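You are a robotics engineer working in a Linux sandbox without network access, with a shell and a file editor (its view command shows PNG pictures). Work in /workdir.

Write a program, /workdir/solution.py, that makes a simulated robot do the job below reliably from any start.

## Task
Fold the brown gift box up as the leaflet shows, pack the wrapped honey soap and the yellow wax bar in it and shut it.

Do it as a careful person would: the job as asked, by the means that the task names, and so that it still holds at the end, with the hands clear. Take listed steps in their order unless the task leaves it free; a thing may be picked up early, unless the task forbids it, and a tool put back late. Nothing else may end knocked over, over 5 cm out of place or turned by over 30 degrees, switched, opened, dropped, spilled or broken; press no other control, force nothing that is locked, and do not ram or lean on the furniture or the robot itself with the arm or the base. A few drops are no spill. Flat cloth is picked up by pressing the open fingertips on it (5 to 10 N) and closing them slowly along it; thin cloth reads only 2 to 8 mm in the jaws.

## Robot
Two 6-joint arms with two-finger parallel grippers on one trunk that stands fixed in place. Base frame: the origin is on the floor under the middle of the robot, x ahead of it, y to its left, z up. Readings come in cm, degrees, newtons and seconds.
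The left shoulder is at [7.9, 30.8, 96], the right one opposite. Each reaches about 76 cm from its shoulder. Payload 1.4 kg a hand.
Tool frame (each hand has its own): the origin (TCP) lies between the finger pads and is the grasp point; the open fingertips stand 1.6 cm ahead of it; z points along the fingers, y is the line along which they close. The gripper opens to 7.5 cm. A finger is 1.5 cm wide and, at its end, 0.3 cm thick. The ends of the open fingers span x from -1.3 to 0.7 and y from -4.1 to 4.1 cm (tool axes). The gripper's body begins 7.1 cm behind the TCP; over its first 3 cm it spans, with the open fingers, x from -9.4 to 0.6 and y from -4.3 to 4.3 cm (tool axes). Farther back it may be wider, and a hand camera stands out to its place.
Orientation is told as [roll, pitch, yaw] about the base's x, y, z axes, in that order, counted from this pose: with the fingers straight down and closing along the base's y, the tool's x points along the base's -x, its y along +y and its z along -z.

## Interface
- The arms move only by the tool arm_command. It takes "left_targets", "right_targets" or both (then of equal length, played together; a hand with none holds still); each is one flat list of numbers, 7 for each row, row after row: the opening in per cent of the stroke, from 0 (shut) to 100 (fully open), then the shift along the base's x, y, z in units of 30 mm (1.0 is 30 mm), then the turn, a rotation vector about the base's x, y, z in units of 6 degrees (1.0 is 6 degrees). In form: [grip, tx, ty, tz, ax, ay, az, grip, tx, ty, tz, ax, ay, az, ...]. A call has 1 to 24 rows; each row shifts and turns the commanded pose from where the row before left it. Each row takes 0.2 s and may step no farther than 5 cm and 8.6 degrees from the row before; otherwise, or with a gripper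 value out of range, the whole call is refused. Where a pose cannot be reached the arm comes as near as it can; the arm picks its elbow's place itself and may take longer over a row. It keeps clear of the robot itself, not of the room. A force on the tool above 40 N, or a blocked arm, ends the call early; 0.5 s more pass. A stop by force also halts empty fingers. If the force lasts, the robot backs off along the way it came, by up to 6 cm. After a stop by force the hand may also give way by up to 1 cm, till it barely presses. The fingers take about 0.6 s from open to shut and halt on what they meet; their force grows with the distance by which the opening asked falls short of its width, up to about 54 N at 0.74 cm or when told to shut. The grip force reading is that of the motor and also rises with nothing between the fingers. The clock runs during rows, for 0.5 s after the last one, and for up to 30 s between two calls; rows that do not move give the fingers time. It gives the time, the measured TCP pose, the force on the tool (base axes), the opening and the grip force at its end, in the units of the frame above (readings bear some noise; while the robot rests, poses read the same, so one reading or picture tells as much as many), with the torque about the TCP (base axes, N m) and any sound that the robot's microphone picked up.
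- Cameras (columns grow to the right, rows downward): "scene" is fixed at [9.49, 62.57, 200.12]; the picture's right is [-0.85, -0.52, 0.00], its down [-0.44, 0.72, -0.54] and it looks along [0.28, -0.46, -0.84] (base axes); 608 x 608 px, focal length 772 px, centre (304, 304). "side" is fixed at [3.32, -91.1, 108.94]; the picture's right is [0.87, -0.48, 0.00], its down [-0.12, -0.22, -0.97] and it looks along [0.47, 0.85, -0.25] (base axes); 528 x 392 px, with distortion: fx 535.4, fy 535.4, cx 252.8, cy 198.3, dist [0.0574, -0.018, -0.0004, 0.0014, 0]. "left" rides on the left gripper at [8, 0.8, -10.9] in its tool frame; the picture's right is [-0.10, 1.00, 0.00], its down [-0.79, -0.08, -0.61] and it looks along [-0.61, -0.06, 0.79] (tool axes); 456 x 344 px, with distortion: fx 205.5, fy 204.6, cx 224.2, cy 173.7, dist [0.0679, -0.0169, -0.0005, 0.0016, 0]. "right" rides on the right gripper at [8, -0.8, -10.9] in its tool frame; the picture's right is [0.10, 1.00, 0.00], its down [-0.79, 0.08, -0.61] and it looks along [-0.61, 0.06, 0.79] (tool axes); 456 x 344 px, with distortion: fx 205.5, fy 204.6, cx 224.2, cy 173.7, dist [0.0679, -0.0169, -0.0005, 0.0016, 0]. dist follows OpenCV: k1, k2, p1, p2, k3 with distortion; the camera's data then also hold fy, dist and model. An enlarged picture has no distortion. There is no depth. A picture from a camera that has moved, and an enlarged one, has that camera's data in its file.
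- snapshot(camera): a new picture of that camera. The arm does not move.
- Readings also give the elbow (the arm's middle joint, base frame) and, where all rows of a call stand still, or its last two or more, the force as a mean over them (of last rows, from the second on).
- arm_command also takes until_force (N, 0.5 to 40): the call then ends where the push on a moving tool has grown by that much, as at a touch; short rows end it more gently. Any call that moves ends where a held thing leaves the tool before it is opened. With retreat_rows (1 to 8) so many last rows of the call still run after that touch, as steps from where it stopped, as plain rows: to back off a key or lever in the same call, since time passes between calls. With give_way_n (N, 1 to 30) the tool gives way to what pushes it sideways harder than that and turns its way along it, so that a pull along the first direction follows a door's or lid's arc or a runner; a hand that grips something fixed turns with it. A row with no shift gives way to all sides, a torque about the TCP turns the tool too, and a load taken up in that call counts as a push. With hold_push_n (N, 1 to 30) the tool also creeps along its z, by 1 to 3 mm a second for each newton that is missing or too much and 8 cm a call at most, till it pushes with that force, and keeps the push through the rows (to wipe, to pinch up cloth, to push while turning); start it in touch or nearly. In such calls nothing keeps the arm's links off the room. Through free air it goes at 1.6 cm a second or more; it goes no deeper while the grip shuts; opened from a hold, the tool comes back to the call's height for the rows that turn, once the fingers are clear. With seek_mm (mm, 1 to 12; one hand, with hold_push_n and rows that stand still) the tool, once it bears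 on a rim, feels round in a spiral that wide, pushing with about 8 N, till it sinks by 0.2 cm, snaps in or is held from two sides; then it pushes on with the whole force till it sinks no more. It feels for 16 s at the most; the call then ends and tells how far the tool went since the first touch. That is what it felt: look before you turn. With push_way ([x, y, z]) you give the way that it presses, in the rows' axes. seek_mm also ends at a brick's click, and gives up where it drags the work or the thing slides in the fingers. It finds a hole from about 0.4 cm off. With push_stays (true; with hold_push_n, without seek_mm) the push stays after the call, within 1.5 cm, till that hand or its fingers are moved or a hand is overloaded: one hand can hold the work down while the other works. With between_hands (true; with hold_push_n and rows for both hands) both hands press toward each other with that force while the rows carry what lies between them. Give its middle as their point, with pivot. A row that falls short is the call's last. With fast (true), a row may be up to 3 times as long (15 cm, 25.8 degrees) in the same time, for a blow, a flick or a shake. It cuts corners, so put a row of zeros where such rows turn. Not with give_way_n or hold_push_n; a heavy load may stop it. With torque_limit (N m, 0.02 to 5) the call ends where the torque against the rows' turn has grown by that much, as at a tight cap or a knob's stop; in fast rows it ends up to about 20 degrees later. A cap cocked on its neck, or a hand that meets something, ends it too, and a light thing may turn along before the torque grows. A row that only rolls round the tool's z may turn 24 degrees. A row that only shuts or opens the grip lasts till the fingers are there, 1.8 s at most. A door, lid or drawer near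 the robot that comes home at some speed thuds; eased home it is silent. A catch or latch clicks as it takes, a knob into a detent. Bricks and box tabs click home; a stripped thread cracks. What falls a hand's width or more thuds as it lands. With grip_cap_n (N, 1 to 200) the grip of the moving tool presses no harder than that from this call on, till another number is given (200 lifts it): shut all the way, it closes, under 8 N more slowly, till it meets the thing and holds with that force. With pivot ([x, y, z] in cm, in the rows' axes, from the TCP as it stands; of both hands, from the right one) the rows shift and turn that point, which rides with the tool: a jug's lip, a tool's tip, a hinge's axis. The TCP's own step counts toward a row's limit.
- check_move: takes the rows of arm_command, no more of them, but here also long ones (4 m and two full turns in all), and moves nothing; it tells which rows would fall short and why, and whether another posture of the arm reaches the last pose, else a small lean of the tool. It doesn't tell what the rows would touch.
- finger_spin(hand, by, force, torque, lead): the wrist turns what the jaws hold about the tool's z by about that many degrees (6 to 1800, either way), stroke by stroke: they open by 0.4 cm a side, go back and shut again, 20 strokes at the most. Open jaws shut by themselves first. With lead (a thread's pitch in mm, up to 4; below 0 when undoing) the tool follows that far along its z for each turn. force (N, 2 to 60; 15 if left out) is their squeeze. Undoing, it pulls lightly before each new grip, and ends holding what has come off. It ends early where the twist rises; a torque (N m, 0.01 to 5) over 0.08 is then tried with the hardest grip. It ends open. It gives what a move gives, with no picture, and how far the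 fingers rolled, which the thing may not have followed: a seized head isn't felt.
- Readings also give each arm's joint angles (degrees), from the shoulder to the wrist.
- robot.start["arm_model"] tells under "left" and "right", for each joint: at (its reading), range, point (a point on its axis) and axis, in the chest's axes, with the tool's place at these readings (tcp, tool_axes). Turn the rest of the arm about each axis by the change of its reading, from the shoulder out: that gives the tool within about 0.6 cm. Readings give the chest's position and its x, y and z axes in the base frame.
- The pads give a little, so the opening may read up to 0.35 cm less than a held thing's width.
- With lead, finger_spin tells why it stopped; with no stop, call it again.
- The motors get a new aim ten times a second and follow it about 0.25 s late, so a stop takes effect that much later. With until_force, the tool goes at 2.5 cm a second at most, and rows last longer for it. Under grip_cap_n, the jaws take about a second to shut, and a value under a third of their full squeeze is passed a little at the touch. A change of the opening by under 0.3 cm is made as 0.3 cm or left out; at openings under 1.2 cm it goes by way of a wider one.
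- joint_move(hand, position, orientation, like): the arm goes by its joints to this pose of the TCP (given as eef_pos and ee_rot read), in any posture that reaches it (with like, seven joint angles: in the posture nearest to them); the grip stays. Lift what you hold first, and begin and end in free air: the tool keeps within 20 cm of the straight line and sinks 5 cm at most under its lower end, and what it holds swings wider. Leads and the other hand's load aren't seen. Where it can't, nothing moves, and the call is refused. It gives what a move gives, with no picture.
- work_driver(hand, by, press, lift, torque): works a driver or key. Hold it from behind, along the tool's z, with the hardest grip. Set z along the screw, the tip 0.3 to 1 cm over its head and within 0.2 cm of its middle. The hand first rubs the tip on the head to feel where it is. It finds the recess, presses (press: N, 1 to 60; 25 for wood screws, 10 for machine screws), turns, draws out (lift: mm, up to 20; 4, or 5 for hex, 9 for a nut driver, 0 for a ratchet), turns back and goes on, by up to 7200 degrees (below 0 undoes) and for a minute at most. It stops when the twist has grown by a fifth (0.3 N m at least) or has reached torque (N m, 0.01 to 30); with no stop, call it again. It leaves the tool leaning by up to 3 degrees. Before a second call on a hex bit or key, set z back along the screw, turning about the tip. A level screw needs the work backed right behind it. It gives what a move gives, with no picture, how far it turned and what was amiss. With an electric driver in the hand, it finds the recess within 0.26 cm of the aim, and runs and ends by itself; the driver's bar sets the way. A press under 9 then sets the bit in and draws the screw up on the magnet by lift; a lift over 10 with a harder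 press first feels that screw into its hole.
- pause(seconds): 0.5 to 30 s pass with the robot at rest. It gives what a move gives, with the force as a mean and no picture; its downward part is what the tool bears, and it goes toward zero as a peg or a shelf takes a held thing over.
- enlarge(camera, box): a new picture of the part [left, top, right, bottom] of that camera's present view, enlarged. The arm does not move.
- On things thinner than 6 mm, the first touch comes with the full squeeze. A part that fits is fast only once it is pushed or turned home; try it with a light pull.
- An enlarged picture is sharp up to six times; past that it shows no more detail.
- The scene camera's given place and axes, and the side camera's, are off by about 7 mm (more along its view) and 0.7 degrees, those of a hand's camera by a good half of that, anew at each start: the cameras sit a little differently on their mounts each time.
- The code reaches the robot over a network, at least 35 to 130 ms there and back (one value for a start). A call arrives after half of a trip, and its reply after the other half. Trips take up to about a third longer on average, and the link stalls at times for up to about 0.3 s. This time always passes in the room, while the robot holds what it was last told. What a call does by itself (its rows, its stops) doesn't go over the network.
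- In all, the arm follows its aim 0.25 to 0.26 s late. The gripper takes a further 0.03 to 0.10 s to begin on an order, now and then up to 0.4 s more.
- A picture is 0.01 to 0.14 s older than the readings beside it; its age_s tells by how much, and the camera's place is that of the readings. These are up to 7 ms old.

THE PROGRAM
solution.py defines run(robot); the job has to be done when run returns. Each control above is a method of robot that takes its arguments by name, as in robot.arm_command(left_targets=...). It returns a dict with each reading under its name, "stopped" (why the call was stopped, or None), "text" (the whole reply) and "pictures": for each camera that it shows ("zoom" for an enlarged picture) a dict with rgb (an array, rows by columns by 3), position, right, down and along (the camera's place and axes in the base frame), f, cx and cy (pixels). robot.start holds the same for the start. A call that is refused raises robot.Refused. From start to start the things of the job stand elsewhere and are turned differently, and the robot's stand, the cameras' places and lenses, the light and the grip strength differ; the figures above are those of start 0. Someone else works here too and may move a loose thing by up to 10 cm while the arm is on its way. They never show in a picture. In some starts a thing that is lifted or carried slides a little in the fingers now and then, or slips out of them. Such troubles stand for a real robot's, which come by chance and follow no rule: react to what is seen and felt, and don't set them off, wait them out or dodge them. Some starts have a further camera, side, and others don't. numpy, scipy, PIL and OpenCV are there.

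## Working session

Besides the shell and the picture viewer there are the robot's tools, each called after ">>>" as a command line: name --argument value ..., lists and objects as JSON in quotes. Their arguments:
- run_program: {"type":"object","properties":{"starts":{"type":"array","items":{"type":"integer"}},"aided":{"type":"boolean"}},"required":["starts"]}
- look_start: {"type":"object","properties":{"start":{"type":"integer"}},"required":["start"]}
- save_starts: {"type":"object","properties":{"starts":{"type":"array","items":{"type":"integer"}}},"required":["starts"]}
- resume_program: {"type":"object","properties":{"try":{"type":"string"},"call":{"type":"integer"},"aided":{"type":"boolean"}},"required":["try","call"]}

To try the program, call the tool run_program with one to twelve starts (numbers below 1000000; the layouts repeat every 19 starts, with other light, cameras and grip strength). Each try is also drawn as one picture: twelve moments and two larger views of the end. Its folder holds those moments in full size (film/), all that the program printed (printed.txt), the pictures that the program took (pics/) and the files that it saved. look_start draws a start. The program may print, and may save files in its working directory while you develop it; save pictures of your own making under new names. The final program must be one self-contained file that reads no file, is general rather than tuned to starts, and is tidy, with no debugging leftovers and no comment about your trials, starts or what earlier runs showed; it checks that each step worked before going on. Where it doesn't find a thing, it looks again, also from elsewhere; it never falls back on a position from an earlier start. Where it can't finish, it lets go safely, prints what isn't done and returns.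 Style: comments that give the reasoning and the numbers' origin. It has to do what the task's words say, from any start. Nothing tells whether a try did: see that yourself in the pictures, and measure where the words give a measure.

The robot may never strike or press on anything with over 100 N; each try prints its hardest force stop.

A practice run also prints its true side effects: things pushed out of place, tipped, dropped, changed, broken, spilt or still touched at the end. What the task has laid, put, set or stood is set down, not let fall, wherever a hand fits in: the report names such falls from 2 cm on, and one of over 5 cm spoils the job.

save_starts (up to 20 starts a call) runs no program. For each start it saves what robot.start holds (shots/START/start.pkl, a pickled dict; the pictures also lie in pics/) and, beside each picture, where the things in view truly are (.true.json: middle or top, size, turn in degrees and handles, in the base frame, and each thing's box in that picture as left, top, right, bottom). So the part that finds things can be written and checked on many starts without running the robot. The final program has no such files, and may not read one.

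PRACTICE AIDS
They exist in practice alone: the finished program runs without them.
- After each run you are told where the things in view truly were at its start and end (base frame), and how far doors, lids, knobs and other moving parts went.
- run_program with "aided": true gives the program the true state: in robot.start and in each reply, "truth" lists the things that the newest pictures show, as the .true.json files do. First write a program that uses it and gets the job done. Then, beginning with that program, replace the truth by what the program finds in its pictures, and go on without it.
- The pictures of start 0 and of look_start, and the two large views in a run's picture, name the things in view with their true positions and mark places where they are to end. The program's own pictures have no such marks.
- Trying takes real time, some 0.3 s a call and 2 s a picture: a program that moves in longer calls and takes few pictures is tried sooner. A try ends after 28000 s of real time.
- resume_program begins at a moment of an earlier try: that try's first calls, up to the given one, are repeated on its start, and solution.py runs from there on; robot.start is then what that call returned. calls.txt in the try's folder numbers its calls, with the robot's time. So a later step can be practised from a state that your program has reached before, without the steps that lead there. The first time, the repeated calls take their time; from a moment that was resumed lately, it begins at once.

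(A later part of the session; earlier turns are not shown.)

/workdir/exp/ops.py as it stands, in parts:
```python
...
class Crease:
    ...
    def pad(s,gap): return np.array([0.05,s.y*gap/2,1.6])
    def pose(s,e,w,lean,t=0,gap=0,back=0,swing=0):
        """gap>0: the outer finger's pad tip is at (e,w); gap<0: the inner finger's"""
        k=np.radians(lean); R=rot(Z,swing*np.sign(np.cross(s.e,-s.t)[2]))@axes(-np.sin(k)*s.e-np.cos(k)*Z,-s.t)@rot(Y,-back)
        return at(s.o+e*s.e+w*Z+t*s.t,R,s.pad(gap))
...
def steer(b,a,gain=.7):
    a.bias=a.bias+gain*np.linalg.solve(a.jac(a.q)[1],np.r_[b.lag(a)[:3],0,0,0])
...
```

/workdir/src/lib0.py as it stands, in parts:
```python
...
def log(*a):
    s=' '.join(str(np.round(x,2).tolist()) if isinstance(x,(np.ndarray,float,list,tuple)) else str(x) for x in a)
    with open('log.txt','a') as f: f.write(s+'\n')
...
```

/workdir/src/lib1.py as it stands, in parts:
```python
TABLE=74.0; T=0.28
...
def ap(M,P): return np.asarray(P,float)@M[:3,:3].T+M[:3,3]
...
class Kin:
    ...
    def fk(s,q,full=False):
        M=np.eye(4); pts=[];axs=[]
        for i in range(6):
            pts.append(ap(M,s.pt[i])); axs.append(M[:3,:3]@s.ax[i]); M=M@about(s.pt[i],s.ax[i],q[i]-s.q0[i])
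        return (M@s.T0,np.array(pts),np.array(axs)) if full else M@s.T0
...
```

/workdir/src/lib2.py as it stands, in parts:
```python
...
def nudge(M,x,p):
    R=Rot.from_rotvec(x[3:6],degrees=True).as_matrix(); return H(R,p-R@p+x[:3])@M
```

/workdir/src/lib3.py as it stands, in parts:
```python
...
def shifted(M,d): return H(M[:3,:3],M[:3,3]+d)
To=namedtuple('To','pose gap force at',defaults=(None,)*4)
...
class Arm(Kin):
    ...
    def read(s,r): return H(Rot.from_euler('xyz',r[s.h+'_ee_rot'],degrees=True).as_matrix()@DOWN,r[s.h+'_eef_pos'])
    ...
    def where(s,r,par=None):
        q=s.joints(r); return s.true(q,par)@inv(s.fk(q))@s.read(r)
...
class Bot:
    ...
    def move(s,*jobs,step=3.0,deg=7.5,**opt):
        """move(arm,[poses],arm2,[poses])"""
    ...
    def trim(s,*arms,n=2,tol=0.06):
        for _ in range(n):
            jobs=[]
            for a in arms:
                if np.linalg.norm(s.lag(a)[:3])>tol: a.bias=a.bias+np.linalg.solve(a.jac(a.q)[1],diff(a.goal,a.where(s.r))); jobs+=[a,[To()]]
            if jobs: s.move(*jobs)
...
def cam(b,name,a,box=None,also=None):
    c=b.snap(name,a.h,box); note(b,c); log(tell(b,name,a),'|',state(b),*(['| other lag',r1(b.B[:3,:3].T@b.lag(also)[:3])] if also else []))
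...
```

```bash
cd /workdir && cat src/lib3.py
```

```text
from collections import namedtuple
import re
def inv(M): return H(M[:3,:3].T,-M[:3,:3].T@M[:3,3])
def rv(R): return Rot.from_matrix(R).as_rotvec(degrees=True)
def diff(A,B): return np.r_[A[:3,3]-B[:3,3],rv(A[:3,:3]@B[:3,:3].T)]
def blend(A,B,t): return H(Rot.from_rotvec(rv(B[:3,:3]@A[:3,:3].T)*t,degrees=True).as_matrix()@A[:3,:3],A[:3,3]+(B[:3,3]-A[:3,3])*t)
TIP=np.array([0.05,0,1.6]); O3=np.zeros(3)
def at(p,R,local=TIP): return H(R,np.asarray(p,float)-R@np.asarray(local,float))
def shifted(M,d): return H(M[:3,:3],M[:3,3]+d)
To=namedtuple('To','pose gap force at',defaults=(None,)*4)
class Unreachable(Exception): pass
class Stopped(Exception): pass
class Arm(Kin):
    SIG=np.r_[[1.5,1.5,1.5,2,2.5,2.5],[.6,.6,.6,.8,1.2,.5],[.4,.4,.4,.7,.7,2.],[.01,.1,.15,.5,.7,.01]]
    K=np.array([80,80,80,10,10,10.]); DRAG=np.array([.06,.25,.12,.12,.2,.08])
    def __init__(s,start,h):
        Kin.__init__(s,start,h); s.h=h; s.side=1 if h=='left' else -1; s.par=np.zeros(24)
        s.eye=inv(s.read(start))@ortho(cam_pose(start['pictures'][h])); s.eye0=s.eye.copy()
        s.gap=min(7.5,start[h+'_gripper_width']); s.sync(start)
    def read(s,r): return H(Rot.from_euler('xyz',r[s.h+'_ee_rot'],degrees=True).as_matrix()@DOWN,r[s.h+'_eef_pos'])
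    def joints(s,r): return np.array(r[s.h+'_joint angles'])[[0,1,3,4,5,6]]
    def sync(s,r):
        s.cmd=s.read(r); s.q=s.joints(r); s.goal=s.where(r); s.bias=np.zeros(6); s.force=O3; s.at=TIP; s.way=np.zeros(6)
    def load(s,q):
        M,pts,axs=s.fk(q,True); c=np.array([(pts[1]+pts[2])/2,(pts[2]+pts[3])/2,pts[4],pts[5],ap(M,[-4.4,0,-9])]); m=np.array([1.4,1,.45,.4,.7])
        return np.array([np.cross(m[max(j-1,0):]@(c[max(j-1,0):]-pts[j]),-Z)@axs[j] for j in range(6)])*.098
    def true(s,q,par=None,tau=None):
        p=s.par if par is None else par; tau=s.load(q) if tau is None else tau
        return nudge(s.fk(q+p[:6]+p[18:]*tau),p[6:12],np.array([35,0,80.]))@nudge(np.eye(4),p[12:18],np.zeros(3))
    def where(s,r,par=None):
        q=s.joints(r); return s.true(q,par)@inv(s.fk(q))@s.read(r)
    def solve(s,M,q):
        q=np.array(q,float)
        for _ in range(40):
            e=diff(M,s.true(q))
            if np.abs(e).max()<0.02: return q,True
            J=s.jac(q)[1]; d=np.linalg.solve(J.T@J+1e-4*np.eye(6),J.T@e); q=np.clip(q+d*min(1,15/np.abs(d).max()),s.lim[:,0],s.lim[:,1])
        return q,False
    def wind(s,q,force,point):
        M,pts,axs=s.fk(q,True); return np.degrees(np.cross(axs,ap(M,point)-pts)@force/100/s.K)
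class Bot:
    def __init__(s,robot):
        s.robot=robot; s.r=robot.start; s.pics={}; s.data=[]
        s.L=Arm(s.r,'left'); s.R=Arm(s.r,'right'); s.n=0; s.cams={k:{a:b for a,b in v.items()} for k,v in s.r['pictures'].items()}; s.B=None; s.ang={}
    def mark(s,name):
        d={k:v for k,v in s.__dict__.items() if k not in ('robot','pics','data')}
        for k in 'LR': d[k]=dict(d[k].__dict__)
        pickle.dump(d,open('state_%s.pkl'%name,'wb')); log('MARK',name,'call',s.n)
    def call(s,name,**kw):
        r=getattr(s.robot,name)(**kw); s.n+=1
        if 'left_eef_pos' in r:
            s.r=r; extra=[l for l in r['text'].split('\n') if not l.startswith(('t:','left_','right_','chest','left joints','right joints','stops so far'))]
            if extra: log('  >>',s.n,' | '.join(extra))
        return r
    def plan(s,a,wps,step,deg):
        rows=[]; M0,g0,F0,q,way,P=a.goal,a.gap,a.force,a.q,a.way,a.at
        for w in wps:
            w=w if isinstance(w,To) else To(w)
            M1=M0 if w.pose is None else w.pose; g1=g0 if w.gap is None else w.gap; F1=F0 if w.force is None else np.array(w.force,float); P=P if w.at is None else np.array(w.at,float)
            d=diff(M1,M0); n=max(1,int(np.ceil(max(np.linalg.norm(d[:3])/step,np.linalg.norm(d[3:])/deg,np.linalg.norm(F1-F0)/3)-1e-6)))
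            for i in range(1,n+1):
                M=blend(M0,M1,i/n); F=F0+(F1-F0)*i/n; g=g0+(g1-g0)*i/n
                q1,ok=a.solve(M,q)
                if not ok: log('UNREACH',a.h,M[:3,3],q1); raise Unreachable()
                way=np.clip(way+(q1-q)/.3,-1,1); q=q1
                rows.append((a.fk(np.clip(q+a.bias+a.wind(q,F,P)+way*a.DRAG,a.lim[:,0],a.lim[:,1])),M,g,q,F,P,way))
            M0,g0,F0=M1,g1,F1
        return rows
    def move(s,*jobs,step=3.0,deg=7.5,**opt):
        """move(arm,[poses],arm2,[poses])"""
        now=lambda a:(a.cmd,a.goal,a.gap,a.q,a.force,a.at,a.way)
        P={a:s.plan(a,w,step,deg) for a,w in zip(jobs[::2],jobs[1::2])}; n=max(map(len,P.values()))
        P={a:p+p[-1:]*(n-len(p)) for a,p in P.items()}; i=0; again=0
        while i<n:
            args={a.h+'_targets':[] for a in P}; sent=[]
            while i<n and len(sent)<24:
                D={a:diff(P[a][i][0],a.cmd) for a in P}; k=int(max(max(np.linalg.norm(d[:3])/4.8,np.linalg.norm(d[3:])/8.4) for d in D.values()))+1
                for a,d in D.items():
                    C=blend(a.cmd,P[a][i][0],1/k); _,a.goal,a.gap,a.q,a.force,a.at,a.way=P[a][i]; a.cmd=C
                    args[a.h+'_targets']+=[float(np.clip(a.gap/.075,0,100)),*map(float,d[:3]/k/3),*map(float,d[3:]/k/6)]
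                sent.append(i); i+=k==1
            r=s.call('arm_command',**args,**opt)
            if r['stopped'] and 'left the tool' in r['text'] and again<4:
                again+=1; i=sent[min(int(re.search(r'in row (\d+)',r['text']).group(1)),len(sent))-1]
                for a in (s.L,s.R):
                    if a not in P: P[a]=[now(a)]*n
                    a.cmd=a.read(r)
            elif r['stopped']:
                for a in (s.L,s.R): a.sync(r)
                raise Stopped(r['stopped'])
    def lag(s,a):
        M=a.where(s.r); return np.r_[ap(a.goal,a.at)-ap(M,a.at),diff(a.goal,M)[3:]]
    def trim(s,*arms,n=2,tol=0.06):
        for _ in range(n):
            jobs=[]
            for a in arms:
                if np.linalg.norm(s.lag(a)[:3])>tol: a.bias=a.bias+np.linalg.solve(a.jac(a.q)[1],diff(a.goal,a.where(s.r))); jobs+=[a,[To()]]
            if jobs: s.move(*jobs)
    def snap(s,name,cam,box=None):
        r=s.call('snapshot',camera=cam) if box is None else s.call('enlarge',camera=cam,box=[int(b) for b in box])
        p=dict(list(r['pictures'].values())[0]); p['truth']=r.get('truth'); p['read']={k:v for k,v in s.r.items() if k.startswith(('left_','right_'))}
        if cam in('left','right'): a=s.L if cam=='left' else s.R; p['M']=a.where(s.r)@a.eye
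        p['B']=s.B; p['cam']=cam; p['hands']={a.h:(a.where(s.r),s.r[a.h+'_gripper_width']) for a in (s.L,s.R)}
        if name: s.pics[name]=dict(p)
        return p
    def zoom(s,name,cam,P,half):
        c=s.cams[cam]; q=proj(c,np.array(P,float)); r=half*c['f']/np.linalg.norm(np.array(P)-c['position'])
        Hh,W=c['rgb'].shape[:2]; r=min(r,Hh/2); q=np.clip(q,r,[W-r,Hh-r])
        return s.snap(name,cam,[q[0]-r,q[1]-r,q[0]+r,q[1]+r])
    def peek(s,name,loc=(0,0,5),half=20,cams=('scene','side')):
        for c in cams:
            if c in s.cams: p=s.zoom(name+'_'+c[:2],c,ap(s.B,loc),half); note(s,p)
        log('PEEK',name,s.n,state(s))
    def save(s): pickle.dump(s.pics,open('pics.pkl','wb')); pickle.dump(s.data,open('data.pkl','wb'))
def restore(robot,path):
    b=Bot.__new__(Bot); b.robot=robot; b.pics={}; b.data=[]; b.__dict__.update(pickle.load(open('/workdir/runs/'+path,'rb')))
    for k in 'LR':
        a=Arm.__new__(Arm); a.__dict__.update(getattr(b,k)); setattr(b,k,a)
        if not hasattr(a,'gap'): a.gap=a.grip*.075; a.bias=np.zeros(6); a.force=O3; a.at=TIP; a.way=np.zeros(6)
    return b
NAMES={'front wall':'front','back wall':'back','lid':'lid','tuck flap':'tuck'}
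for _s,_k in (('left','L'),('right','R')): NAMES.update({_s+' front ear':'fear'+_k,_s+' back ear':'bear'+_k,_s+' outer wall':'outer'+_k,_s+' wall top':'top'+_k,_s+' inner wall':'inner'+_k,_s+' lid wing':'wing'+_k})
def note(b,c):
    b.fresh=set(getattr(b,'fresh',()))
    for t in c['truth'] or []:
        if t['name']=='brown gift box': b.tb=t; b.fresh.add('box')
        elif t['name'][15:] in NAMES and 'now' in t: b.ang[NAMES[t['name'][15:]]]=t['now']; b.fresh.add(NAMES[t['name'][15:]])
r1=lambda x:' '.join('%.1f'%k for k in x)
def state(b):
    s=' '.join('%s=%.0f'%(k,v) for k,v in sorted(b.ang.items()) if k in b.fresh and abs(v)>.7 and abs(v-getattr(b,'told',{}).get(k,0))>.7)
    b.told={**getattr(b,'told',{}),**{k:v for k,v in b.ang.items() if k in b.fresh}}
    if 'box' in b.fresh: s+=' | box '+r1([*ap(inv(b.B),b.tb['centre'])[:2],(b.tb['yaw']-np.degrees(np.arctan2(b.B[1,0],b.B[0,0]))+180)%360-180])+(' tilt %s'%b.tb['tilt'] if b.tb['tilt'] else '')
    b.fresh=set(); return s
def tell(b,name,a):
    M=a.where(b.r); Rb=b.B[:3,:3].T; lag=b.lag(a)
    return '%s %s%d tip %s lag %s (%.0f) F %s w %.2f'%(name,a.h[0],b.n,r1(ap(inv(b.B),ap(M,a.at))),r1(Rb@lag[:3]),np.linalg.norm(lag[3:]),' '.join('%.0f'%k for k in Rb@b.r[a.h+'_contact_force']),b.r[a.h+'_gripper_width'])
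def cam(b,name,a,box=None,also=None):
    c=b.snap(name,a.h,box); note(b,c); log(tell(b,name,a),'|',state(b),*(['| other lag',r1(b.B[:3,:3].T@b.lag(also)[:3])] if also else []))
def pol(c,a,r): return c[0]+r*np.cos(np.radians(a)),c[1]+r*np.sin(np.radians(a))
def tip_pixels(c,M,width):
    """the two fingertips' ends in an enlarged picture over the card; M: camera in tool frame"""
    g=cv2.GaussianBlur(c['rgb'][...,0].astype(np.float32),(0,0),1.0); out=[]; s=c['f']/14.4
    for y in (-1,1):
        q=projM(c,M,np.array([0.6,y*(width/2+.15),1.55])); x0,y0=np.maximum(q-1.3*s,0).astype(int); x1,y1=(q+[1.3*s,2*s]).astype(int)
        w=g[y0:y1,x0:x1]; m=(w<(np.percentile(w,5)+np.median(w[:int(.4*s)]))/2).astype(np.uint8)
        n,l,st,_=cv2.connectedComponentsWithStats(m); m=l==1+np.argmax(st[1:,4])
        top=np.argmax(m.sum(1)>=2); k=int(.25*s); xs=np.nonzero(m[top:top+k])[1]
        out.append([x0+xs.mean()+.5,y0+top])
    return np.array(out)
def calibrate(b,arm,views):
    from scipy.optimize import least_squares
    D=[(arm.joints(r),inv(arm.fk(arm.joints(r)))@arm.read(r),arm.load(arm.joints(r)),M@inv(arm.eye)) for r,M in views]
    def res(p): return np.array([diff(arm.true(q,p,tau)@E,M) for q,E,tau,M in D])
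    w=np.array([1/.08]*3+[1/.25]*3)
    s=least_squares(lambda p:np.r_[(res(p)*w).ravel(),p/arm.SIG],arm.par,loss='soft_l1'); arm.par=s.x
    log('cal',arm.h,'rms',np.sqrt((res(s.x)**2).mean(0)),'par',s.x)
U,V,W=X,Y,Z
```

```bash
cd /workdir && cat exp/ops.py exp/e24.py && cat mk.sh lg.sh sheet.py
```

```text
def sense(b,camera='scene'):
    c=b.snap(None,camera); note(b,c); log('sense',state(b)); b.B=box_frame(*b.tb['centre'][:2],b.tb['yaw'])
class Crease:
    """working frame at a crease: e outward, w up, t along the crease (away from the robot)"""
    def __init__(s,B,origin,out):
        s.o=ap(B,[*origin,0]); s.e=B[:3,:3]@[*out,0]; t=np.cross(Z,s.e); s.t=t*np.sign(t[0]); s.y=np.sign(np.cross(-Z,-s.t)@s.e)
    def pad(s,gap): return np.array([0.05,s.y*gap/2,1.6])
    def pose(s,e,w,lean,t=0,gap=0,back=0,swing=0):
        """gap>0: the outer finger's pad tip is at (e,w); gap<0: the inner finger's"""
        k=np.radians(lean); R=rot(Z,swing*np.sign(np.cross(s.e,-s.t)[2]))@axes(-np.sin(k)*s.e-np.cos(k)*Z,-s.t)@rot(Y,-back)
        return at(s.o+e*s.e+w*Z+t*s.t,R,s.pad(gap))
    def arc(s,a,r,lean,**k): return s.pose(*pol((0,T/2),a,r),lean,**k)
    def normal(s,a): return -np.sin(np.radians(a))*s.e+np.cos(np.radians(a))*Z

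def yaw_of(B): return np.degrees(np.arctan2(B[1,0],B[0,0]))
def natural(a,p,lean=0):
    """fingertip at p, fin along the arm, leaning back toward the shoulder"""
    d=np.array(p)-[6,30*a.side,0]; return at(p,rot(Z,np.degrees(np.arctan2(d[1],d[0]))*.6)@rot(Y,-lean)@DOWN)
def reaches(a,poses,margin=4):
    q=np.array([-25*a.side,25,75,40,90,-25*a.side]); m=99
    for M in poses:
        q,ok=a.ik(M[:3,3],M[:3,:3],q); m=min(m,(q-a.lim[:,0]).min(),(a.lim[:,1]-q).min()) if ok else -1
        if m<margin: return 0
    return m
def slide(b,a,path,press,mu,w):
    """fingertip along path (poses at height 0), pressing"""
    up=lambda M,h:shifted(M,h*Z)
    b.move(a,[To(up(path[0],8),0,at=TIP),up(path[0],w+.9)]); b.move(a,[up(path[0],w),To(force=-press*Z)],step=.4)
    tips=[ap(M,TIP) for M in path]
    b.move(a,[To(up(M,w),force=press*(mu*unit(q-p)-Z)) for M,p,q in zip(path[1:],tips,tips[1:])],step=1.5); log(tell(b,'slid',a))
    M=a.where(b.r); b.move(a,[To(M,force=-press*Z),To(force=O3),up(M,1),up(M,8)])
def turn_blank(b,deg):
    c=np.array([0,5.7,0]); best=None
    for m in (1,-1):
        for p,n in (((19.5,-4.95),(0,1)),((19.5,4.95),(0,-1)),((7.77,24.3),(-1,0)),((13.63,18),(-1,0)),((14.02,-8),(-1,0))):
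            p=np.array([m*p[0],p[1],0]); n=np.array([m*n[0],n[1],0.]); w=np.cross(p-c,n)[2]/13.6**2
            if w*deg<0: continue
            pivot=c+np.cross(Z,n)/w; k=int(abs(deg)/8)+1
            pts=[ap(b.B,p-2*n)]+[ap(b.B@about(pivot,Z,deg*i/k),p-.5*n) for i in range(k+1)]
            for a in (b.L,b.R):
                path=[natural(a,q,10) for q in pts]
                if min(q[0] for q in pts)>25 and reaches(a,path) and (best is None or abs(w)>best[0]): best=abs(w),a,path
    slide(b,best[1],best[2],3,.8,0); return best[1]
def shift_blank(b,a,spot,d):
    p=ap(b.B,[*spot,0]); k=int(np.linalg.norm(d)/3)+1
    slide(b,a,[natural(a,p+np.array([*d,0])*i/k,10) for i in range(k+1)],6,.7,T)
def park(b,a): b.move(a,[at((30,a.side*30,90),DOWN)])
def prelift(b,a,c,length,t=0,tilt=22,press=19,squeeze=14):
    e=length+.4-7.5; P=lambda w,lean,gap=7.5:c.pose(e,w,lean,t,-gap)
    b.move(a,[To(P(7,3),7.5,at=c.pad(-7.5)),P(1,3)],step=2.5); b.trim(a,n=1)
    b.move(a,[P(T,3),To(force=-press*Z)],step=.4); log(tell(b,'down',a))
    b.move(a,[To(gap=g) for g in (7.1,6.7,6.3,5.5,0,0,0)],grip_cap_n=squeeze); w=b.r[a.h+'_gripper_width']; log(tell(b,'shut',a))
    b.move(a,[To(P(T,-tilt,w+.4),at=c.pad(-w))],deg=2); cam(b,'pre',a)
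    b.move(a,[To(gap=7.5,force=-6*Z),To(force=O3),To()],grip_cap_n=200); b.move(a,[P(1,-tilt),P(6,-tilt)],step=2); cam(b,'set',a)
def hold(b,a,P,press=18):
    b.move(a,[To(P(8),0,at=TIP),P(1.2)],step=2.5); b.move(a,[P(T+.1),To(force=-press*Z)],step=.4)
def let_go(b,*arms):
    jobs=[]
    for a in arms: a.bias=np.zeros(6); M=a.where(b.r); jobs+=[a,[To(M,force=a.force*[0,0,.5]),To(force=O3)]]
    b.move(*jobs)
def rub_up(b,a,c,length,t,top,push,lean=8,g=3,moment=36):
    P=lambda e,w:c.pose(e,w,lean,t,g)
    b.move(a,[To(P(length+.8,5),g,at=c.pad(g)),P(length+.8,1)]); b.move(a,[P(length+.8,0),To(force=-5*Z)],step=.4)
    b.move(a,[To(P(length,0),force=-6*Z-4*c.e),To(P(length-.5,0),force=-8*Z-(push+2)*c.e)],step=.4); log(tell(b,'touch',a))
    b.move(a,[To(P(*pol((0,0),k,length-.6)),force=-push*c.normal(k-90)+min(k/12,1)*moment/length*c.normal(k)) for k in np.linspace(0,top,5)[1:]],step=.4); cam(b,'rub',a)
    b.move(a,[To(P(*pol((0,0),top,length)),force=O3),P(length+1.5,length*np.sin(np.radians(top)))]); cam(b,'set',a)
def on_flap(c,a,r,lean,moment,t=0,gap=0,steer=True):
    """fingertip on the outer face of a flap at angle a"""
    n=c.normal(a); beta=np.clip(155-a,0,22)*np.clip((a-90)/30,0,1)*steer; F=moment/r/np.cos(np.radians(beta))*c.normal(a+beta)
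    off=T/2+(0 if gap else .3*abs(np.cos(np.radians(a-90+lean))))
    return To(shifted(c.arc(a,r,lean,t=t,gap=gap),-off*n+.03*F),gap,F,c.pad(gap))
def scoop(b,a,c,length,t,g=3,depth=1.8,lean=45):
    P=lambda e,w:c.pose(e,w,lean,t,g)
    b.move(a,[To(P(length+1.2,5),g,at=c.pad(g)),P(length+1.2,1.1)]); b.move(a,[P(length+1.2,.2),To(force=-3*Z)],step=.4)
    b.move(a,[To(P(length-.6,.2),force=-3*Z-3*c.e),To(P(length-depth,.3),force=-3*c.e)],step=.4); cam(b,'under',a)

def steer(b,a,gain=.7):
    a.bias=a.bias+gain*np.linalg.solve(a.jac(a.q)[1],np.r_[b.lag(a)[:3],0,0,0])
def sweep(b,a,wps,name,also=None,each=2):
    for i in range(0,len(wps),each):
        b.move(a,wps[i:i+each],step=.6); steer(b,a)
        if name: cam(b,name+str(i),a,also=also)
def front_wall(b,F,K):
    c=Crease(b.B,(0,-5.4),(0,-1)); t=3
    hold(b,K,lambda w:c.pose(-5.5,w,-40,t),24); b.move(K,[To(force=-24*Z+4*c.e)])
    rub_up(b,F,c,6.6,t,32,15,lean=5,g=0); b.move(K,[To(force=-20*Z)])
    scoop(b,F,c,6.3,t,g=0,depth=1.2)
    sweep(b,F,[on_flap(c,a,5,50,24,t) for a in range(20,126,15)],'f',K)
    let_go(b,K); b.move(K,[c.pose(-8,3,-40,t),c.pose(-16,10,-40,t)]); cam(b,'free',F)
    sweep(b,F,[on_flap(c,a,5,40,24,t) for a in (135,145,155,160)],'g')
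    F.bias*=0; b.move(F,[on_flap(c,a,5,45,24*(a-90)/70,t) for a in range(150,79,-10)],step=.8); b.move(F,[To(c.pose(5,8,45,t),force=O3)]); cam(b,'front',F)
def back_wall(b,K,F):
    prelift(b,K,Crease(b.B,(0,22.16),(0,1)),5.78,0); sense(b,K.h); k=Crease(b.B,(0,5.4),(0,1))
    b.move(F,[To(k.pose(-8,12,-22),0)]); hold(b,F,lambda w:k.pose(-6.8,w,-22),18)
    scoop(b,K,k,22.54,0,g=0,depth=1.2)
    b.move(K,[To(k.arc(a,r,l),force=1.3*k.normal(a)) for a,r,l in ((8,20.5,55),(20,19.8,62),(35,19.5,62),(50,19.5,62),(65,19.5,62),(80,19,62))],step=1.2); cam(b,'b80',K,also=F)
    b.move(K,[on_flap(k,a,r,62,24,steer=False) for a,r in ((80,15),(78,10),(78,7),(78,5.3))],step=1); cam(b,'slid',K,also=F); b.peek('slid')
    sweep(b,K,[on_flap(k,a,5.3,l,24) for a,l in ((85,60),(95,60),(107,55),(118,50))],'b',F); b.peek('b118')
    let_go(b,F); b.move(F,[k.pose(-9.3,7.5,-22),k.pose(-24,10,-30)]); cam(b,'free',K)
    sweep(b,K,[on_flap(k,a,5.3,40,24+25*(a>150)) for a in (128,138,145,150,155,160)],'c')
    b.peek('b160'); K.bias*=0
    b.move(K,[on_flap(k,a,5.3,np.interp(a,(90,150),(55,35)),24*(a-90)/70) for a in range(150,79,-10)],step=.8); b.move(K,[To(k.pose(8,10,50),force=O3)]); cam(b,'back',K)
def run(robot):
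    b=restore(robot,'034_start15/state_A.pkl'); K,F=b.L,b.R
    try:
        front_wall(b,F,K); sense(b,F.h); b.mark('front')
        back_wall(b,K,F); b.peek('end'); sense(b); b.mark('back')
    finally: b.save()
#!/bin/bash
cat src/lib0.py src/lib1.py src/lib2.py src/lib3.py "$@" > solution.py
#!/bin/bash
d=$(ls -d /workdir/runs/* | tail -1); echo $d; grep -v '^cal\|^view\|^eye' $d/log.txt | cut -c1-${1:-220}
import sys,glob,pickle,numpy as np,cv2
from PIL import Image
# usage: sheet.py run|last cols size [names...]
run=sys.argv[1]
d=sorted(glob.glob('runs/*'))[-1] if run=='last' else sorted(glob.glob('runs/%s*'%run))[-1]
P=pickle.load(open(d+'/pics.pkl','rb')); cols=int(sys.argv[2]); S=int(sys.argv[3])
names=[n for n in P if len(sys.argv)==4 or any(n.startswith(a) for a in sys.argv[4:])]
T=[]
for n in names:
    im=P[n]['rgb']; h,w=im.shape[:2]; im=cv2.resize(im,(S,int(h*S/w)),interpolation=cv2.INTER_AREA)
    cv2.putText(im,n,(3,16),0,0.55,(255,255,0),2); T.append(im)
rows=[]
for i in range(0,len(T),cols):
    r=T[i:i+cols]; H=max(t.shape[0] for t in r); row=np.zeros((H,S*cols,3),np.uint8)
    for j,t in enumerate(r): row[:t.shape[0],j*S:(j+1)*S]=t
    rows.append(row)
Image.fromarray(np.vstack(rows)).save('pics/sheet.png'); print(d,len(T))
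```

```bash
cd /workdir && cat src/lib2.py exp/cal.py G.py L.py; ./lg.sh; ls runs/039_start15 runs/039_start15/film; cat runs/039_start15/printed.txt | tail -20
```

```text
from scipy.ndimage import map_coordinates
def _samples(step=0.6):
    out={}
    for n in PANELS:
        P=poly3(n,0.); area=np.sum(P[:,0]*np.roll(P[:,1],-1)-P[:,1]*np.roll(P[:,0],-1)); pts=[];tan=[]
        for a,b in zip(P,np.roll(P,-1,0)):
            L=np.linalg.norm(b-a)
            if L<0.5: continue
            k=max(1,int(L/step))
            for i in range(k): pts.append(a+(b-a)*(i+.5)/k); tan.append((b-a)/L*np.sign(area))
        tan=np.array(tan); out[n]=(np.array(pts),tan,np.cross(tan,Z))
    return out
SAMPLES=_samples()
def prep(c):
    if 'hue' not in c:
        im=cv2.GaussianBlur(c['rgb'].astype(np.float32),(0,0),0.7)+6
        c['hue']=np.log(im[...,0]/im[...,1]); c['sat']=np.log(im[...,1]/im[...,2]); c['val']=im[...,1]
    return c
def model_mask(c,M,B,F):
    m=np.zeros(c['rgb'].shape[:2],np.uint8)
    for n in PANELS:
        for w in (0,T):
            q=projM(c,M,ap(B@F[n],dens(poly3(n,w),1.5)))-0.5
            cv2.fillPoly(m,[np.round(np.clip(q,-3e3,3e3)*16).astype(np.int32)],1,cv2.LINE_8,4)
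    return m
def find_edges(c,M,B,ang,reach):
    """silhouette points of the model matched to card/table borders; reach in cm"""
    prep(c); F=fold(ang); mask=model_mask(c,M,B,F); h,w=mask.shape
    names=[];loc=[];Q=[];N=[];S=[]
    for n,(p,t,o) in SAMPLES.items():
        A=B@F[n]; q0=projM(c,M,ap(A,p)); q1=projM(c,M,ap(A,p+[0,0,T]))
        d=projM(c,M,ap(A,p+0.05*t))-q0; d/=np.linalg.norm(d,axis=1)[:,None]+1e-9; nn=np.c_[d[:,1],-d[:,0]]
        nn*=np.sign(((projM(c,M,ap(A,p+0.05*o))-q0)*nn).sum(1))[:,None]
        up=((q1-q0)*nn).sum(1)>0; q=np.where(up[:,None],q1,q0); z=(ap(A,p)-M[:3,3])@M[:3,2]
        e=np.floor(q+nn*2.5).astype(int); ok=(z>3)&(e[:,0]>2)&(e[:,0]<w-3)&(e[:,1]>2)&(e[:,1]<h-3)
        ok[ok]=mask[e[ok,1],e[ok,0]]==0
        names+=[n]*ok.sum(); loc.append((p+up[:,None]*[0,0,T])[ok]); Q.append(q[ok]); N.append(nn[ok]); S.append(c['f']/z[ok])
    names=np.array(names); loc,Q,N,S=map(np.concatenate,(loc,Q,N,S))
    if len(Q)==0: return names,loc,Q,N,S,0
    r=np.maximum(reach*S,2.5); K=int(min(r.max(),80))+5; k=np.arange(-K,K+1)
    P=Q[:,None]+N[:,None]*k[None,:,None]-0.5
    get=lambda a: map_coordinates(c[a],[P[...,1],P[...,0]],order=1,mode='constant',cval=0)
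    hue,sat=get('hue'),get('sat')
    card=(hue>0.08)&(hue<0.42)&(sat>0.12); green=(hue<-0.08)&(sat>-0.02)
    cross=(hue[:,3:-4]>0)&(hue[:,4:-3]<=0)&(card[:,1:-6]|card[:,:-7])&green[:,6:-1]&green[:,7:]
    pos=k[3:-4]+hue[:,3:-4]/np.maximum(hue[:,3:-4]-hue[:,4:-3],1e-6)
    cost=np.where(cross&(np.abs(pos)<=r[:,None]),np.abs(pos),1e9); j=cost.argmin(1); i=np.arange(len(j)); ok=cost[i,j]<1e8
    return names[ok],loc[ok],(Q+N*pos[i,j][:,None])[ok],N[ok],S[ok],len(Q)
def fit(cams,state,x0,sig,reaches=(2,1.5,1,0.6,0.4,0.3,0.2,0.2),prior=None):
    """state(x)->(camera poses,B,ang); residuals in cm at the card"""
    x=np.array(x0,float); prior=x.copy() if prior is None else prior; sig=np.array(sig,float)
    for reach in reaches:
        Ms,B,ang=state(x); E=[find_edges(c,M,B,ang,reach) for c,M in zip(cams,Ms)]
        def res(x):
            Ms,B,ang=state(x); F=fold(ang); out=[]
            for c,M,(names,loc,Q,N,S,_) in zip(cams,Ms,E):
                P=np.empty_like(loc)
                for n in set(names): P[names==n]=ap(B@F[n],loc[names==n])
                out.append(((projM(c,M,P)-Q)*N).sum(1)/S)
            return np.concatenate(out)
        r=res(x); J=np.stack([(res(x+np.eye(len(x))[i]*0.01)-r)/0.01 for i in range(len(x))],1); d=np.zeros(len(x))
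        for _ in range(5):
            e=r+J@d; w=1/(1+(e/(0.3*reach))**2)**2/(0.15+0.3*reach)**2
            A=J.T@(J*w[:,None])+np.diag(1/sig**2); d=np.linalg.solve(A,-J.T@(w*r)-(x-prior)/sig**2)
        x=x+d
    e=r+J@d
    return x,dict(n=len(e),of=sum(k[5] for k in E),rms=float(np.sqrt(np.mean(e**2))) if len(e) else 9,sd=np.sqrt(np.diag(np.linalg.inv(A))))
def nudge(M,x,p):
    R=Rot.from_rotvec(x[3:6],degrees=True).as_matrix(); return H(R,p-R@p+x[:3])@M
from scipy.optimize import least_squares
def do_cal(b):
    B=b.B; c0=np.array([34,0,TABLE])
    for arm in (b.R,b.L):
        s=arm.side; views=[]
        b.move(arm,[(at(B[:3,3]+[-3,0,12],DOWN),100),at(B[:3,3]+[-3,0,6],DOWN)])
        c=b.snap(arm.h+'tips',arm.h,[140,105,310,232]); q=tip_pixels(c,arm.eye0,7.5)
        P=np.array([[.6,-3.9,1.55],[.6,3.9,1.55]]); f=least_squares(lambda d:(projM(c,shifted(arm.eye0,d),P)-q).ravel(),np.zeros(3))
        arm.eye=shifted(arm.eye0,f.x); log('eye',arm.h,f.x,f.fun); b.pics[arm.h+'tips']['q']=q
        poses=[(0,0,13,5,0,0),(3,6,12,25,0,45),(0,8,13,20,0,90),(8,2,11,10,-20,0),(2,0,12,35,-10,-30),(0,4,13,10,0,-50),(-3,8,10,50,0,0),(2,12,13,-5,10,50)]
        for i,(x,y,z,rx,ry,rz) in enumerate(poses):
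            M=at(c0+[x,s*y,z],rot(X,-s*rx)@rot(Y,ry)@rot(Z,-s*rz)@DOWN)
            b.move(arm,[(M,100)])
            c=b.snap(arm.h+'c%d'%i,arm.h); M0=c['M']; p=ap(M0@inv(arm.eye),TIP)
            x,info=fit([c],lambda x:([nudge(M0,x,p)],B,{}),np.zeros(6),[1,1,1,5,5,5],reaches=(3,3,2,2,1.5,1,.6,.4,.3,.2,.2) if i<2 else (1.5,1,.6,.4,.3,.2,.2))
            log('view',i,x,info['n'],info['of'],info['rms']); views.append((c['read'],nudge(M0,x,p)))
            if i in (0,3,7): calibrate(b,arm,views); arm.sync(b.r)
        b.move(arm,[at((30,s*35,92),DOWN)])
from L import *
exec(open('/workdir/exp/ops.py').read())
def log(*a): pass
S=pickle.load(open('/workdir/shots/15/start.pkl','rb')); AL=Arm(S,'left'); AR=Arm(S,'right')
def reach(a,M):
    for q0 in ([-35*a.side,30,80,40,90,-35*a.side],[-10*a.side,20,60,20,50,-10*a.side],[-50*a.side,50,120,60,90,0]):
        q,ok=a.ik(M[:3,3],M[:3,:3],q0)
        if ok: return q,min((q-a.lim[:,0]).min(),(a.lim[:,1]-q).min())
    return q,-1
def grip_pts(gap):
    P=[];N=[]
    for s in np.r_[0:3:.3,3:7.3:.6]:
        wd=np.interp(s,[0,1,3,5,6,6.8,7.3],[1.25,2.05,3.7,5.6,7.1,10,10]); th=np.interp(s,[0,2.7,7.2],[.3,.65,2.1])
        for x in np.linspace(.7-wd,.7,max(3,int(wd/.6))):
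            for sg in (-1,1):
                for y in (0,th): P.append((x,sg*(gap/2+y),1.6-s)); N.append('tip' if s<1 else 'finger')
    for x in np.linspace(-9.4,.6,11):
        for y in np.linspace(-4.3,4.3,9):
            for z in (-7.1,-10.1): P.append((x,y,z)); N.append('body')
    for z in np.arange(-10,-24,-1.5):
        for t in np.arange(0,6.28,.5): P.append((-4.4+3.1*np.cos(t),3.1*np.sin(t),z)); N.append('wrist')
    for x in np.arange(0,6,1.):
        for y in (-1,1): P.append((x,y,-12.5)); N.append('stick')
    for x in (6,8,10):
        for y in (-2.5,0,2.5):
            for z in (-9.5,-13): P.append((x,y,z)); N.append('cam')
    return np.array(P),np.array(N)
def pdist(P,n):
    poly=np.array(PANELS[n][3],np.float32); d=np.array([-cv2.pointPolygonTest(poly,(float(x),float(y)),True) for x,y in P[:,:2]]); h=np.abs(P[:,2]-T/2)-T/2
    return np.where((d>0)|(h>0),np.hypot(np.maximum(d,0),np.maximum(h,0)),np.maximum(d,h))
def clear(M,gap,B,ang,lim=1.0,skip=()):
    P,N=grip_pts(gap); P=ap(M,P); F=fold(ang); out=[]
    for n in PANELS:
        if n in skip: continue
        Q=ap(inv(B@F[n]),P); near=np.abs(Q[:,2])<lim+.3
        if near.any():
            d=pdist(Q[near],n)
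            for part in set(N[near]):
                m=d[N[near]==part].min()
                if m<lim: out.append('%s/%s %.1f'%(n,part,m))
    k=N!='tip'; z=P[k,2].min()-TABLE
    if z<.5: out.append('table/%s %.1f'%(N[k][P[k,2].argmin()],z))
    low=P[P[:,2]<91]
    if len(low) and low[:,0].min()<19.5: out.append('robot x=%.1f'%low[:,0].min())
    return out
def apart(M1,g1,M2,g2):
    from scipy.spatial import cKDTree
    return cKDTree(ap(M1,grip_pts(g1)[0])).query(ap(M2,grip_pts(g2)[0]))[0].min()
import glob
from PIL import Image
for f in ('lib0','lib1','lib2','lib3'): exec(open('/workdir/src/%s.py'%f).read())
np.set_printoptions(precision=2,suppress=True,linewidth=160)
def load(run='last'):
    d=sorted(glob.glob('/workdir/runs/*'))[-1] if run=='last' else sorted(glob.glob('/workdir/runs/%s*'%run))[-1]
    return pickle.load(open(d+'/pics.pkl','rb'))
def tile(T,cols,S=None):
    if S: T=[cv2.resize(t,(S,int(t.shape[0]*S/t.shape[1])),interpolation=cv2.INTER_AREA) for t in T]
    h=max(t.shape[0] for t in T); w=max(t.shape[1] for t in T); W=np.zeros((h*((len(T)+cols-1)//cols),w*cols,3),np.uint8)
    for i,t in enumerate(T): W[i//cols*h:i//cols*h+t.shape[0],i%cols*w:i%cols*w+t.shape[1]]=t
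    Image.fromarray(W).save('/workdir/pics/sheet.png')
def readT(r,h): return H(Rot.from_euler('xyz',r[h+'_ee_rot'],degrees=True).as_matrix()@DOWN,r[h+'_eef_pos'])
/workdir/runs/039_start15
touch r65 tip 2.8 -11.0 -0.2 lag 0.2 -0.5 0.2 (2) F -0 -17 6 w 0.00
rub r67 tip 2.8 -10.1 3.1 lag 0.2 -0.4 0.0 (1) F 3 -13 2 w 0.00 | front=32 | box 0.0 0.0 0.0
set r69 tip 2.8 -13.5 3.3 lag 0.2 0.0 0.2 (1) F 4 2 -2 w 0.00 | front=10 | box 0.0 0.0 0.0
  >> 73 stopped in row 5 (right hand): the force on the tool passed its limit at 40 N (the readings are from after the stop); the commanded pose is now the measured one
runs/039_start15:
calls.txt
data.pkl
film
film.png
log.txt
pics
pics.pkl
printed.txt
solution.py

runs/039_start15/film:
00_82s.png
01_82s.png
02_89s.png
03_89s.png
04_95s.png
05_95s.png
06_102s.png
07_102s.png
08_107s.png
09_107s.png
10_110s.png
11_110s.png
Traceback (most recent call last):
  File "solution.py", line 425, in run
    front_wall(b,F,K); sense(b,F.h); b.mark('front')
    ~~~~~~~~~~^^^^^^^
  File "solution.py", line 406, in front_wall
    scoop(b,F,c,6.3,t,g=0,depth=1.2)
    ~~~~~^^^^^^^^^^^^^^^^^^^^^^^^^^^
  File "solution.py", line 394, in scoop
    b.move(a,[To(P(length-.6,.2),force=-3*Z-3*c.e),To(P(length-depth,.3),force=-3*c.e)],step=.4); cam(b,'under',a)
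    ~~~~~~^^^^^^^^^^^^^^^^^^^^^^^^^^^^^^^^^^^^^^^^^^^^^^^^^^^^^^^^^^^^^^^^^^^^^^^^^^^^^^^^^^^^^^
  File "solution.py", line 252, in move
    raise Stopped(r['stopped'])
<run_path>.Stopped: stopped in row 5 (right hand): the force on the tool passed its limit at 40 N (the readings are from after the stop); the commanded pose is now the measured one
```

View /workdir/start0/pics/000_scene.png

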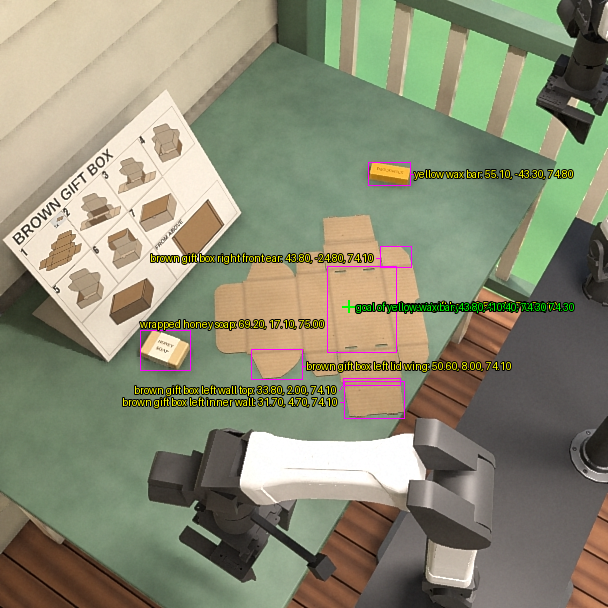

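```bash
cd /workdir && python3 - <<'E'
import re
s=open('src/lib3.py').read()
s=s.replace("return nudge(s.fk(q+p[:6]+p[18:]*tau),p[6:12],np.array([35,0,80.]))@nudge(np.eye(4),p[12:18],np.zeros(3))","return shifted(nudge(s.fk(q+p[:6]+p[18:]*tau),p[6:12],np.array([35,0,80.]))@nudge(np.eye(4),p[12:18],np.zeros(3)),s.off)")
s=s.replace("    K=np.array([80,80,80,10,10,10.]);","    off=O3; K=np.array([80,80,80,10,10,10.]);")
open('src/lib3.py','w').write(s)
s=open('exp/ops.py').read()
s=s.replace("""b.move(a,[P(length+.8,0),To(force=-5*Z)],step=.4)
    b.move(a,[To(P(length,0)""","""b.move(a,[P(length+.8,0),To(force=-5*Z)],step=.4); level(b,a,0)
    b.move(a,[To(P(length,0)""")
old=s[s.index("def scoop("):s.index("def steer(")]
new='''def lowest(b,a):
    M=a.where(b.r); g=b.r[a.h+'_gripper_width']/2
    return min(ap(M,[x,y,1.6])[2] for x in (-.55,.7) for y in (-g-.3,g+.3))-TABLE
def level(b,a,w):
    d=w-(lowest(b,a)-.02*a.force[2]); a.off=a.off+d*Z; a.goal=shifted(a.goal,d*Z); log('level',a.h,d,a.off)
def scoop(b,a,c,length,t,g=0,depth=1.2,lean=45,h=.45):
    P=lambda e,w:c.pose(e,w,lean,t,g)
    b.move(a,[To(P(length+1.2,5),g,at=c.pad(g)),P(length+1.2,1.3)]); b.move(a,[P(length+1.2,h)],step=.4); b.trim(a)
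    b.move(a,[P(length-.3,h),To(P(length-depth,h+.15),force=-1.5*c.e)],step=.4); cam(b,'under',a)

'''
s=s.replace(old,new)
open('exp/ops.py','w').write(s)
E
./mk.sh exp/ops.py exp/e24.py
```

```text
(no output)
```

>>> resume_program --try "034_start15" --call 59 --aided true

```text
start 15: the program ran to its end; ended at 199 s after 85 calls; force stops 0; side effects: none; picture: runs/040_start15/film.png
truly, at the start (base frame, cm): brown gift box middle [33.4, -0.6, 74.1], turned -14.0 degrees; wrapped honey soap middle [45.7, 46.3, 75.0], turned 114.0 degrees; brown gift box inside top [33.5, -0.2, 74.3], turned -14.0 degrees; yellow wax bar middle [31.9, -22.1, 74.8], turned -24.0 degrees; brown gift box front wall middle [31.4, -8.9, 74.1], turned to 0.0 degrees (shut 90.0, open 0.0); brown gift box right front ear middle [42.5, -11.4, 74.1], turned to -0.0 degrees (shut 90.0, open 0.0); brown gift box left front ear middle [20.3, -6.1, 74.1], turned to -0.0 degrees (shut 90.0, open 0.0); brown gift box tuck flap middle [39.2, 23.7, 74.1], turned to -0.0 degrees (shut 90.0, open 0.0); brown gift box left lid wing middle [27.1, 18.3, 74.1], turned to 0.0 degrees (shut 90.0, open 0.0); brown gift box lid middle [37.3, 15.9, 74.1], turned to -0.0 degrees (shut 90.0, open 0.0); brown gift box right outer wall middle [45.5, -3.5, 74.1], turned to -0.0 degrees (shut 90.0, open 0.0); brown gift box left outer wall middle [21.2, 2.3, 74.1], turned to -0.0 degrees (shut 90.0, open 0.0); brown gift box back wall middle [35.4, 7.7, 74.1], turned to -0.0 degrees (shut 90.0, open 0.0); brown gift box left back ear middle [24.3, 10.2, 74.1], turned to 0.0 degrees (shut 90.0, open 0.0); brown gift box right wall top middle [48.9, -4.3, 74.1], turned to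 0.0 degrees (shut 90.0, open 0.0); brown gift box right lid wing middle [47.6, 13.4, 74.1], turned to 0.0 degrees (shut 90.0, open 0.0)
truly, at the end (base frame, cm): brown gift box middle [33.2, -3.2, 74.1], turned 3.0 degrees; wrapped honey soap middle [45.7, 46.3, 75.0], turned 114.0 degrees; brown gift box inside top [33.2, -2.8, 74.3], turned 3.0 degrees; yellow wax bar middle [31.9, -22.1, 74.8], turned -24.0 degrees; brown gift box tuck flap middle [32.3, 13.4, 90.2], turned to 5.1 degrees (shut 90.0, open 0.0); brown gift box front wall middle [33.5, -10.1, 76.9], turned to 60.8 degrees (shut 90.0, open 0.0); brown gift box lid middle [32.6, 8.9, 83.5], turned to 0.6 degrees (shut 90.0, open 0.0); brown gift box right front ear middle [44.9, -9.5, 76.8], turned to 0.1 degrees (shut 90.0, open 0.0); brown gift box left lid wing middle [22.1, 8.4, 83.5], turned to 0.2 degrees (shut 90.0, open 0.0); brown gift box left front ear middle [22.2, -10.6, 76.8], turned to 0.1 degrees (shut 90.0, open 0.0); brown gift box right lid wing middle [43.1, 9.5, 83.5], turned to 0.2 degrees (shut 90.0, open 0.0); brown gift box back wall middle [32.8, 4.0, 76.7], turned to 54.0 degrees (shut 90.0, open 0.0); brown gift box right outer wall middle [45.7, -2.6, 74.2], turned to 0.0 degrees (shut 90.0, open 0.0); brown gift box left back ear middle [21.5, 3.4, 76.6], turned to 0.2 degrees (shut 90.0, open 0.0); brown gift box left outer wall middle [20.7, -3.8, 74.2], turned to 0.0 degrees (shut 90.0, open 0.0); brown gift box right wall top middle [49.1, -2.4, 74.2], turned to -0.0 degrees (shut 90.0, open 0.0)
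truly, parts that move: brown gift box front wall turns from 90 (shut) to 0 (open) degrees: 0 at the start, 0 to 116.3 on the way, 60.8 at the end; brown gift box right front ear turns from 90 (shut) to 0 (open) degrees: -0 at the start, -0 to 0.1 on the way, 0.1 at the end; brown gift box left front ear turns from 90 (shut) to 0 (open) degrees: -0 at the start, -0 to 0.1 on the way, 0.1 at the end; brown gift box tuck flap turns from 90 (shut) to 0 (open) degrees: -0 at the start, -0 to 7.9 on the way, 5.1 at the end; brown gift box left lid wing turns from 90 (shut) to 0 (open) degrees: 0 at the start, 0 to 0.2 on the way, 0.2 at the end; brown gift box lid turns from 90 (shut) to 0 (open) degrees: -0 at the start, -0.5 to 11.6 on the way, 0.6 at the end; brown gift box right outer wall turns from 90 (shut) to 0 (open) degrees: -0 at the start, -0 to 0.1 on the way, 0 at the end; brown gift box left outer wall turns from 90 (shut) to 0 (open) degrees: -0 at the start, -0 to 0.1 on the way, 0 at the end
```

```bash
cd /workdir && ./lg.sh
```

```text
/workdir/runs/040_start15
level right 0.29 [0.0, 0.0, 0.29]
touch r65 tip 2.8 -11.0 0.0 lag 0.2 -0.5 -0.0 (2) F -2 -19 8 w 0.00
rub r67 tip 2.9 -10.5 2.6 lag 0.1 -0.0 0.6 (0) F 6 -15 -1 w 0.00 | front=23 | box 0.0 0.0 0.0
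set r69 tip 2.9 -13.4 3.3 lag 0.1 -0.1 0.2 (1) F 2 0 -1 w 0.00 | front=5 | box 0.0 0.0 0.0
under r76 tip 3.0 -11.3 0.3 lag -0.0 0.8 0.3 (1) F -3 -6 -2 w 0.00 | front=4 | box 0.0 0.0 0.0
f0 r78 tip 3.1 -10.6 2.8 lag -0.1 1.0 -0.0 (2) F -2 -7 -2 w 0.00 | front=27 | box 0.0 0.0 0.0 | other lag 0.5 -0.4 0.5
f2 r80 tip 3.1 -7.1 4.6 lag -0.1 -0.6 -0.0 (0) F 2 -4 -2 w 0.00 | front=66 | box 0.0 0.1 0.0 | other lag 0.5 -0.4 0.5
f4 r82 tip 3.0 -4.8 4.9 lag 0.0 -0.3 0.2 (0) F -1 -5 1 w 0.00 | front=95 | box 0.0 0.1 0.0 | other lag 0.5 -0.4 0.5
f6 r84 tip 2.7 -3.7 3.2 lag 0.3 1.1 1.0 (3) F -1 -5 3 w 0.00 | front=116 | box 0.0 0.1 0.0 | other lag 0.5 -0.4 0.5
free r87 tip 2.4 -3.2 3.2 lag 0.6 0.6 1.0 (3) F -1 -0 2 w 0.00 | front=64 | box -0.1 3.6 0.0
g0 r89 tip 2.6 -0.9 2.8 lag 0.4 -0.4 0.2 (2) F -1 -2 1 w 0.00 | front=63 | box -0.0 5.7 1.0
g2 r91 tip 2.9 -0.6 1.8 lag 0.1 -0.1 0.2 (2) F -1 -0 2 w 0.00 | front=62 | box -0.1 5.9 2.0
front r94 tip 3.0 -10.3 7.7 lag 0.0 -0.1 0.3 (0) F 1 0 -1 w 0.00 |  | box -0.1 5.9 2.0
sense  | box -0.1 5.9 2.0
MARK front call 95
down l98 tip 0.0 21.1 0.1 lag -0.0 -0.3 0.2 (2) F -2 -3 19 w 7.46
shut l99 tip 0.1 21.3 0.2 lag -0.1 -0.5 0.1 (2) F 0 -1 18 w 6.40
pre l101 tip 0.2 21.0 -0.2 lag -0.2 0.0 0.6 (1) F -1 1 8 w 3.53 | tuck=3 | box 0.1 0.4 0.0
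set l104 tip 0.1 21.8 6.1 lag -0.1 -0.4 0.1 (1) F 1 -0 -2 w 7.46 |  | box 0.0 0.0 0.0
sense  | box 0.0 0.0 0.0
under l114 tip 0.4 27.9 0.2 lag -0.4 -1.1 0.4 (3) F 1 10 2 w 0.00 |  | box 0.0 0.0 0.0
b80 l117 tip -0.2 8.6 18.8 lag 0.2 0.1 0.1 (1) F 2 2 -1 w 0.00 | back=72 lid=11 tuck=8 | box -0.0 -0.1 0.0 | other lag 0.3 0.2 0.2
slid l119 tip -0.2 6.4 6.2 lag 0.2 0.3 -0.9 (2) F 1 3 2 w 0.00 | back=82 lid=1 tuck=6 | box -0.0 -0.1 0.0 | other lag 0.3 0.2 0.2
PEEK slid 121  | box -0.0 -0.1 0.0
b0 l123 tip -0.2 4.7 6.2 lag 0.2 0.4 -0.8 (2) F -0 3 2 w 0.00 | back=98 | box -0.0 -0.1 0.0 | other lag 0.3 0.2 0.2
b2 l125 tip -0.1 4.1 3.3 lag 0.1 -1.1 1.5 (2) F -0 4 -2 w 0.00 | back=113 | box -0.0 -0.1 0.0 | other lag 0.3 0.2 0.2
PEEK b118 127  | box -0.0 -0.1 0.0
free l130 tip -0.3 3.9 3.3 lag 0.3 -1.0 1.5 (2) F 0 2 0 w 0.00 | back=63 | box -0.4 -3.8 -2.0
c0 l132 tip -0.2 1.6 3.4 lag 0.2 -0.1 0.3 (2) F -0 1 0 w 0.00 | back=62 | box -0.5 -8.0 -4.0
c2 l134 tip -0.2 0.7 2.7 lag 0.2 0.1 0.2 (2) F -1 1 1 w 0.00 | back=61 | box -0.6 -8.7 -4.0
c4 l136 tip -0.3 1.1 0.8 lag 0.3 -0.7 1.1 (4) F -2 1 2 w 0.00 | back=60 | box -0.6 -8.8 -4.0
PEEK b160 138  | box -0.6 -8.8 -4.0
back l141 tip -0.2 13.5 9.7 lag 0.2 -0.1 0.3 (0) F -0 -0 -2 w 0.00 | back=54 | box -0.6 -8.9 -4.0
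PEEK end 143  | box -0.6 -8.9 -4.0
sense  | box -0.6 -8.9 -4.0
MARK back call 144
```

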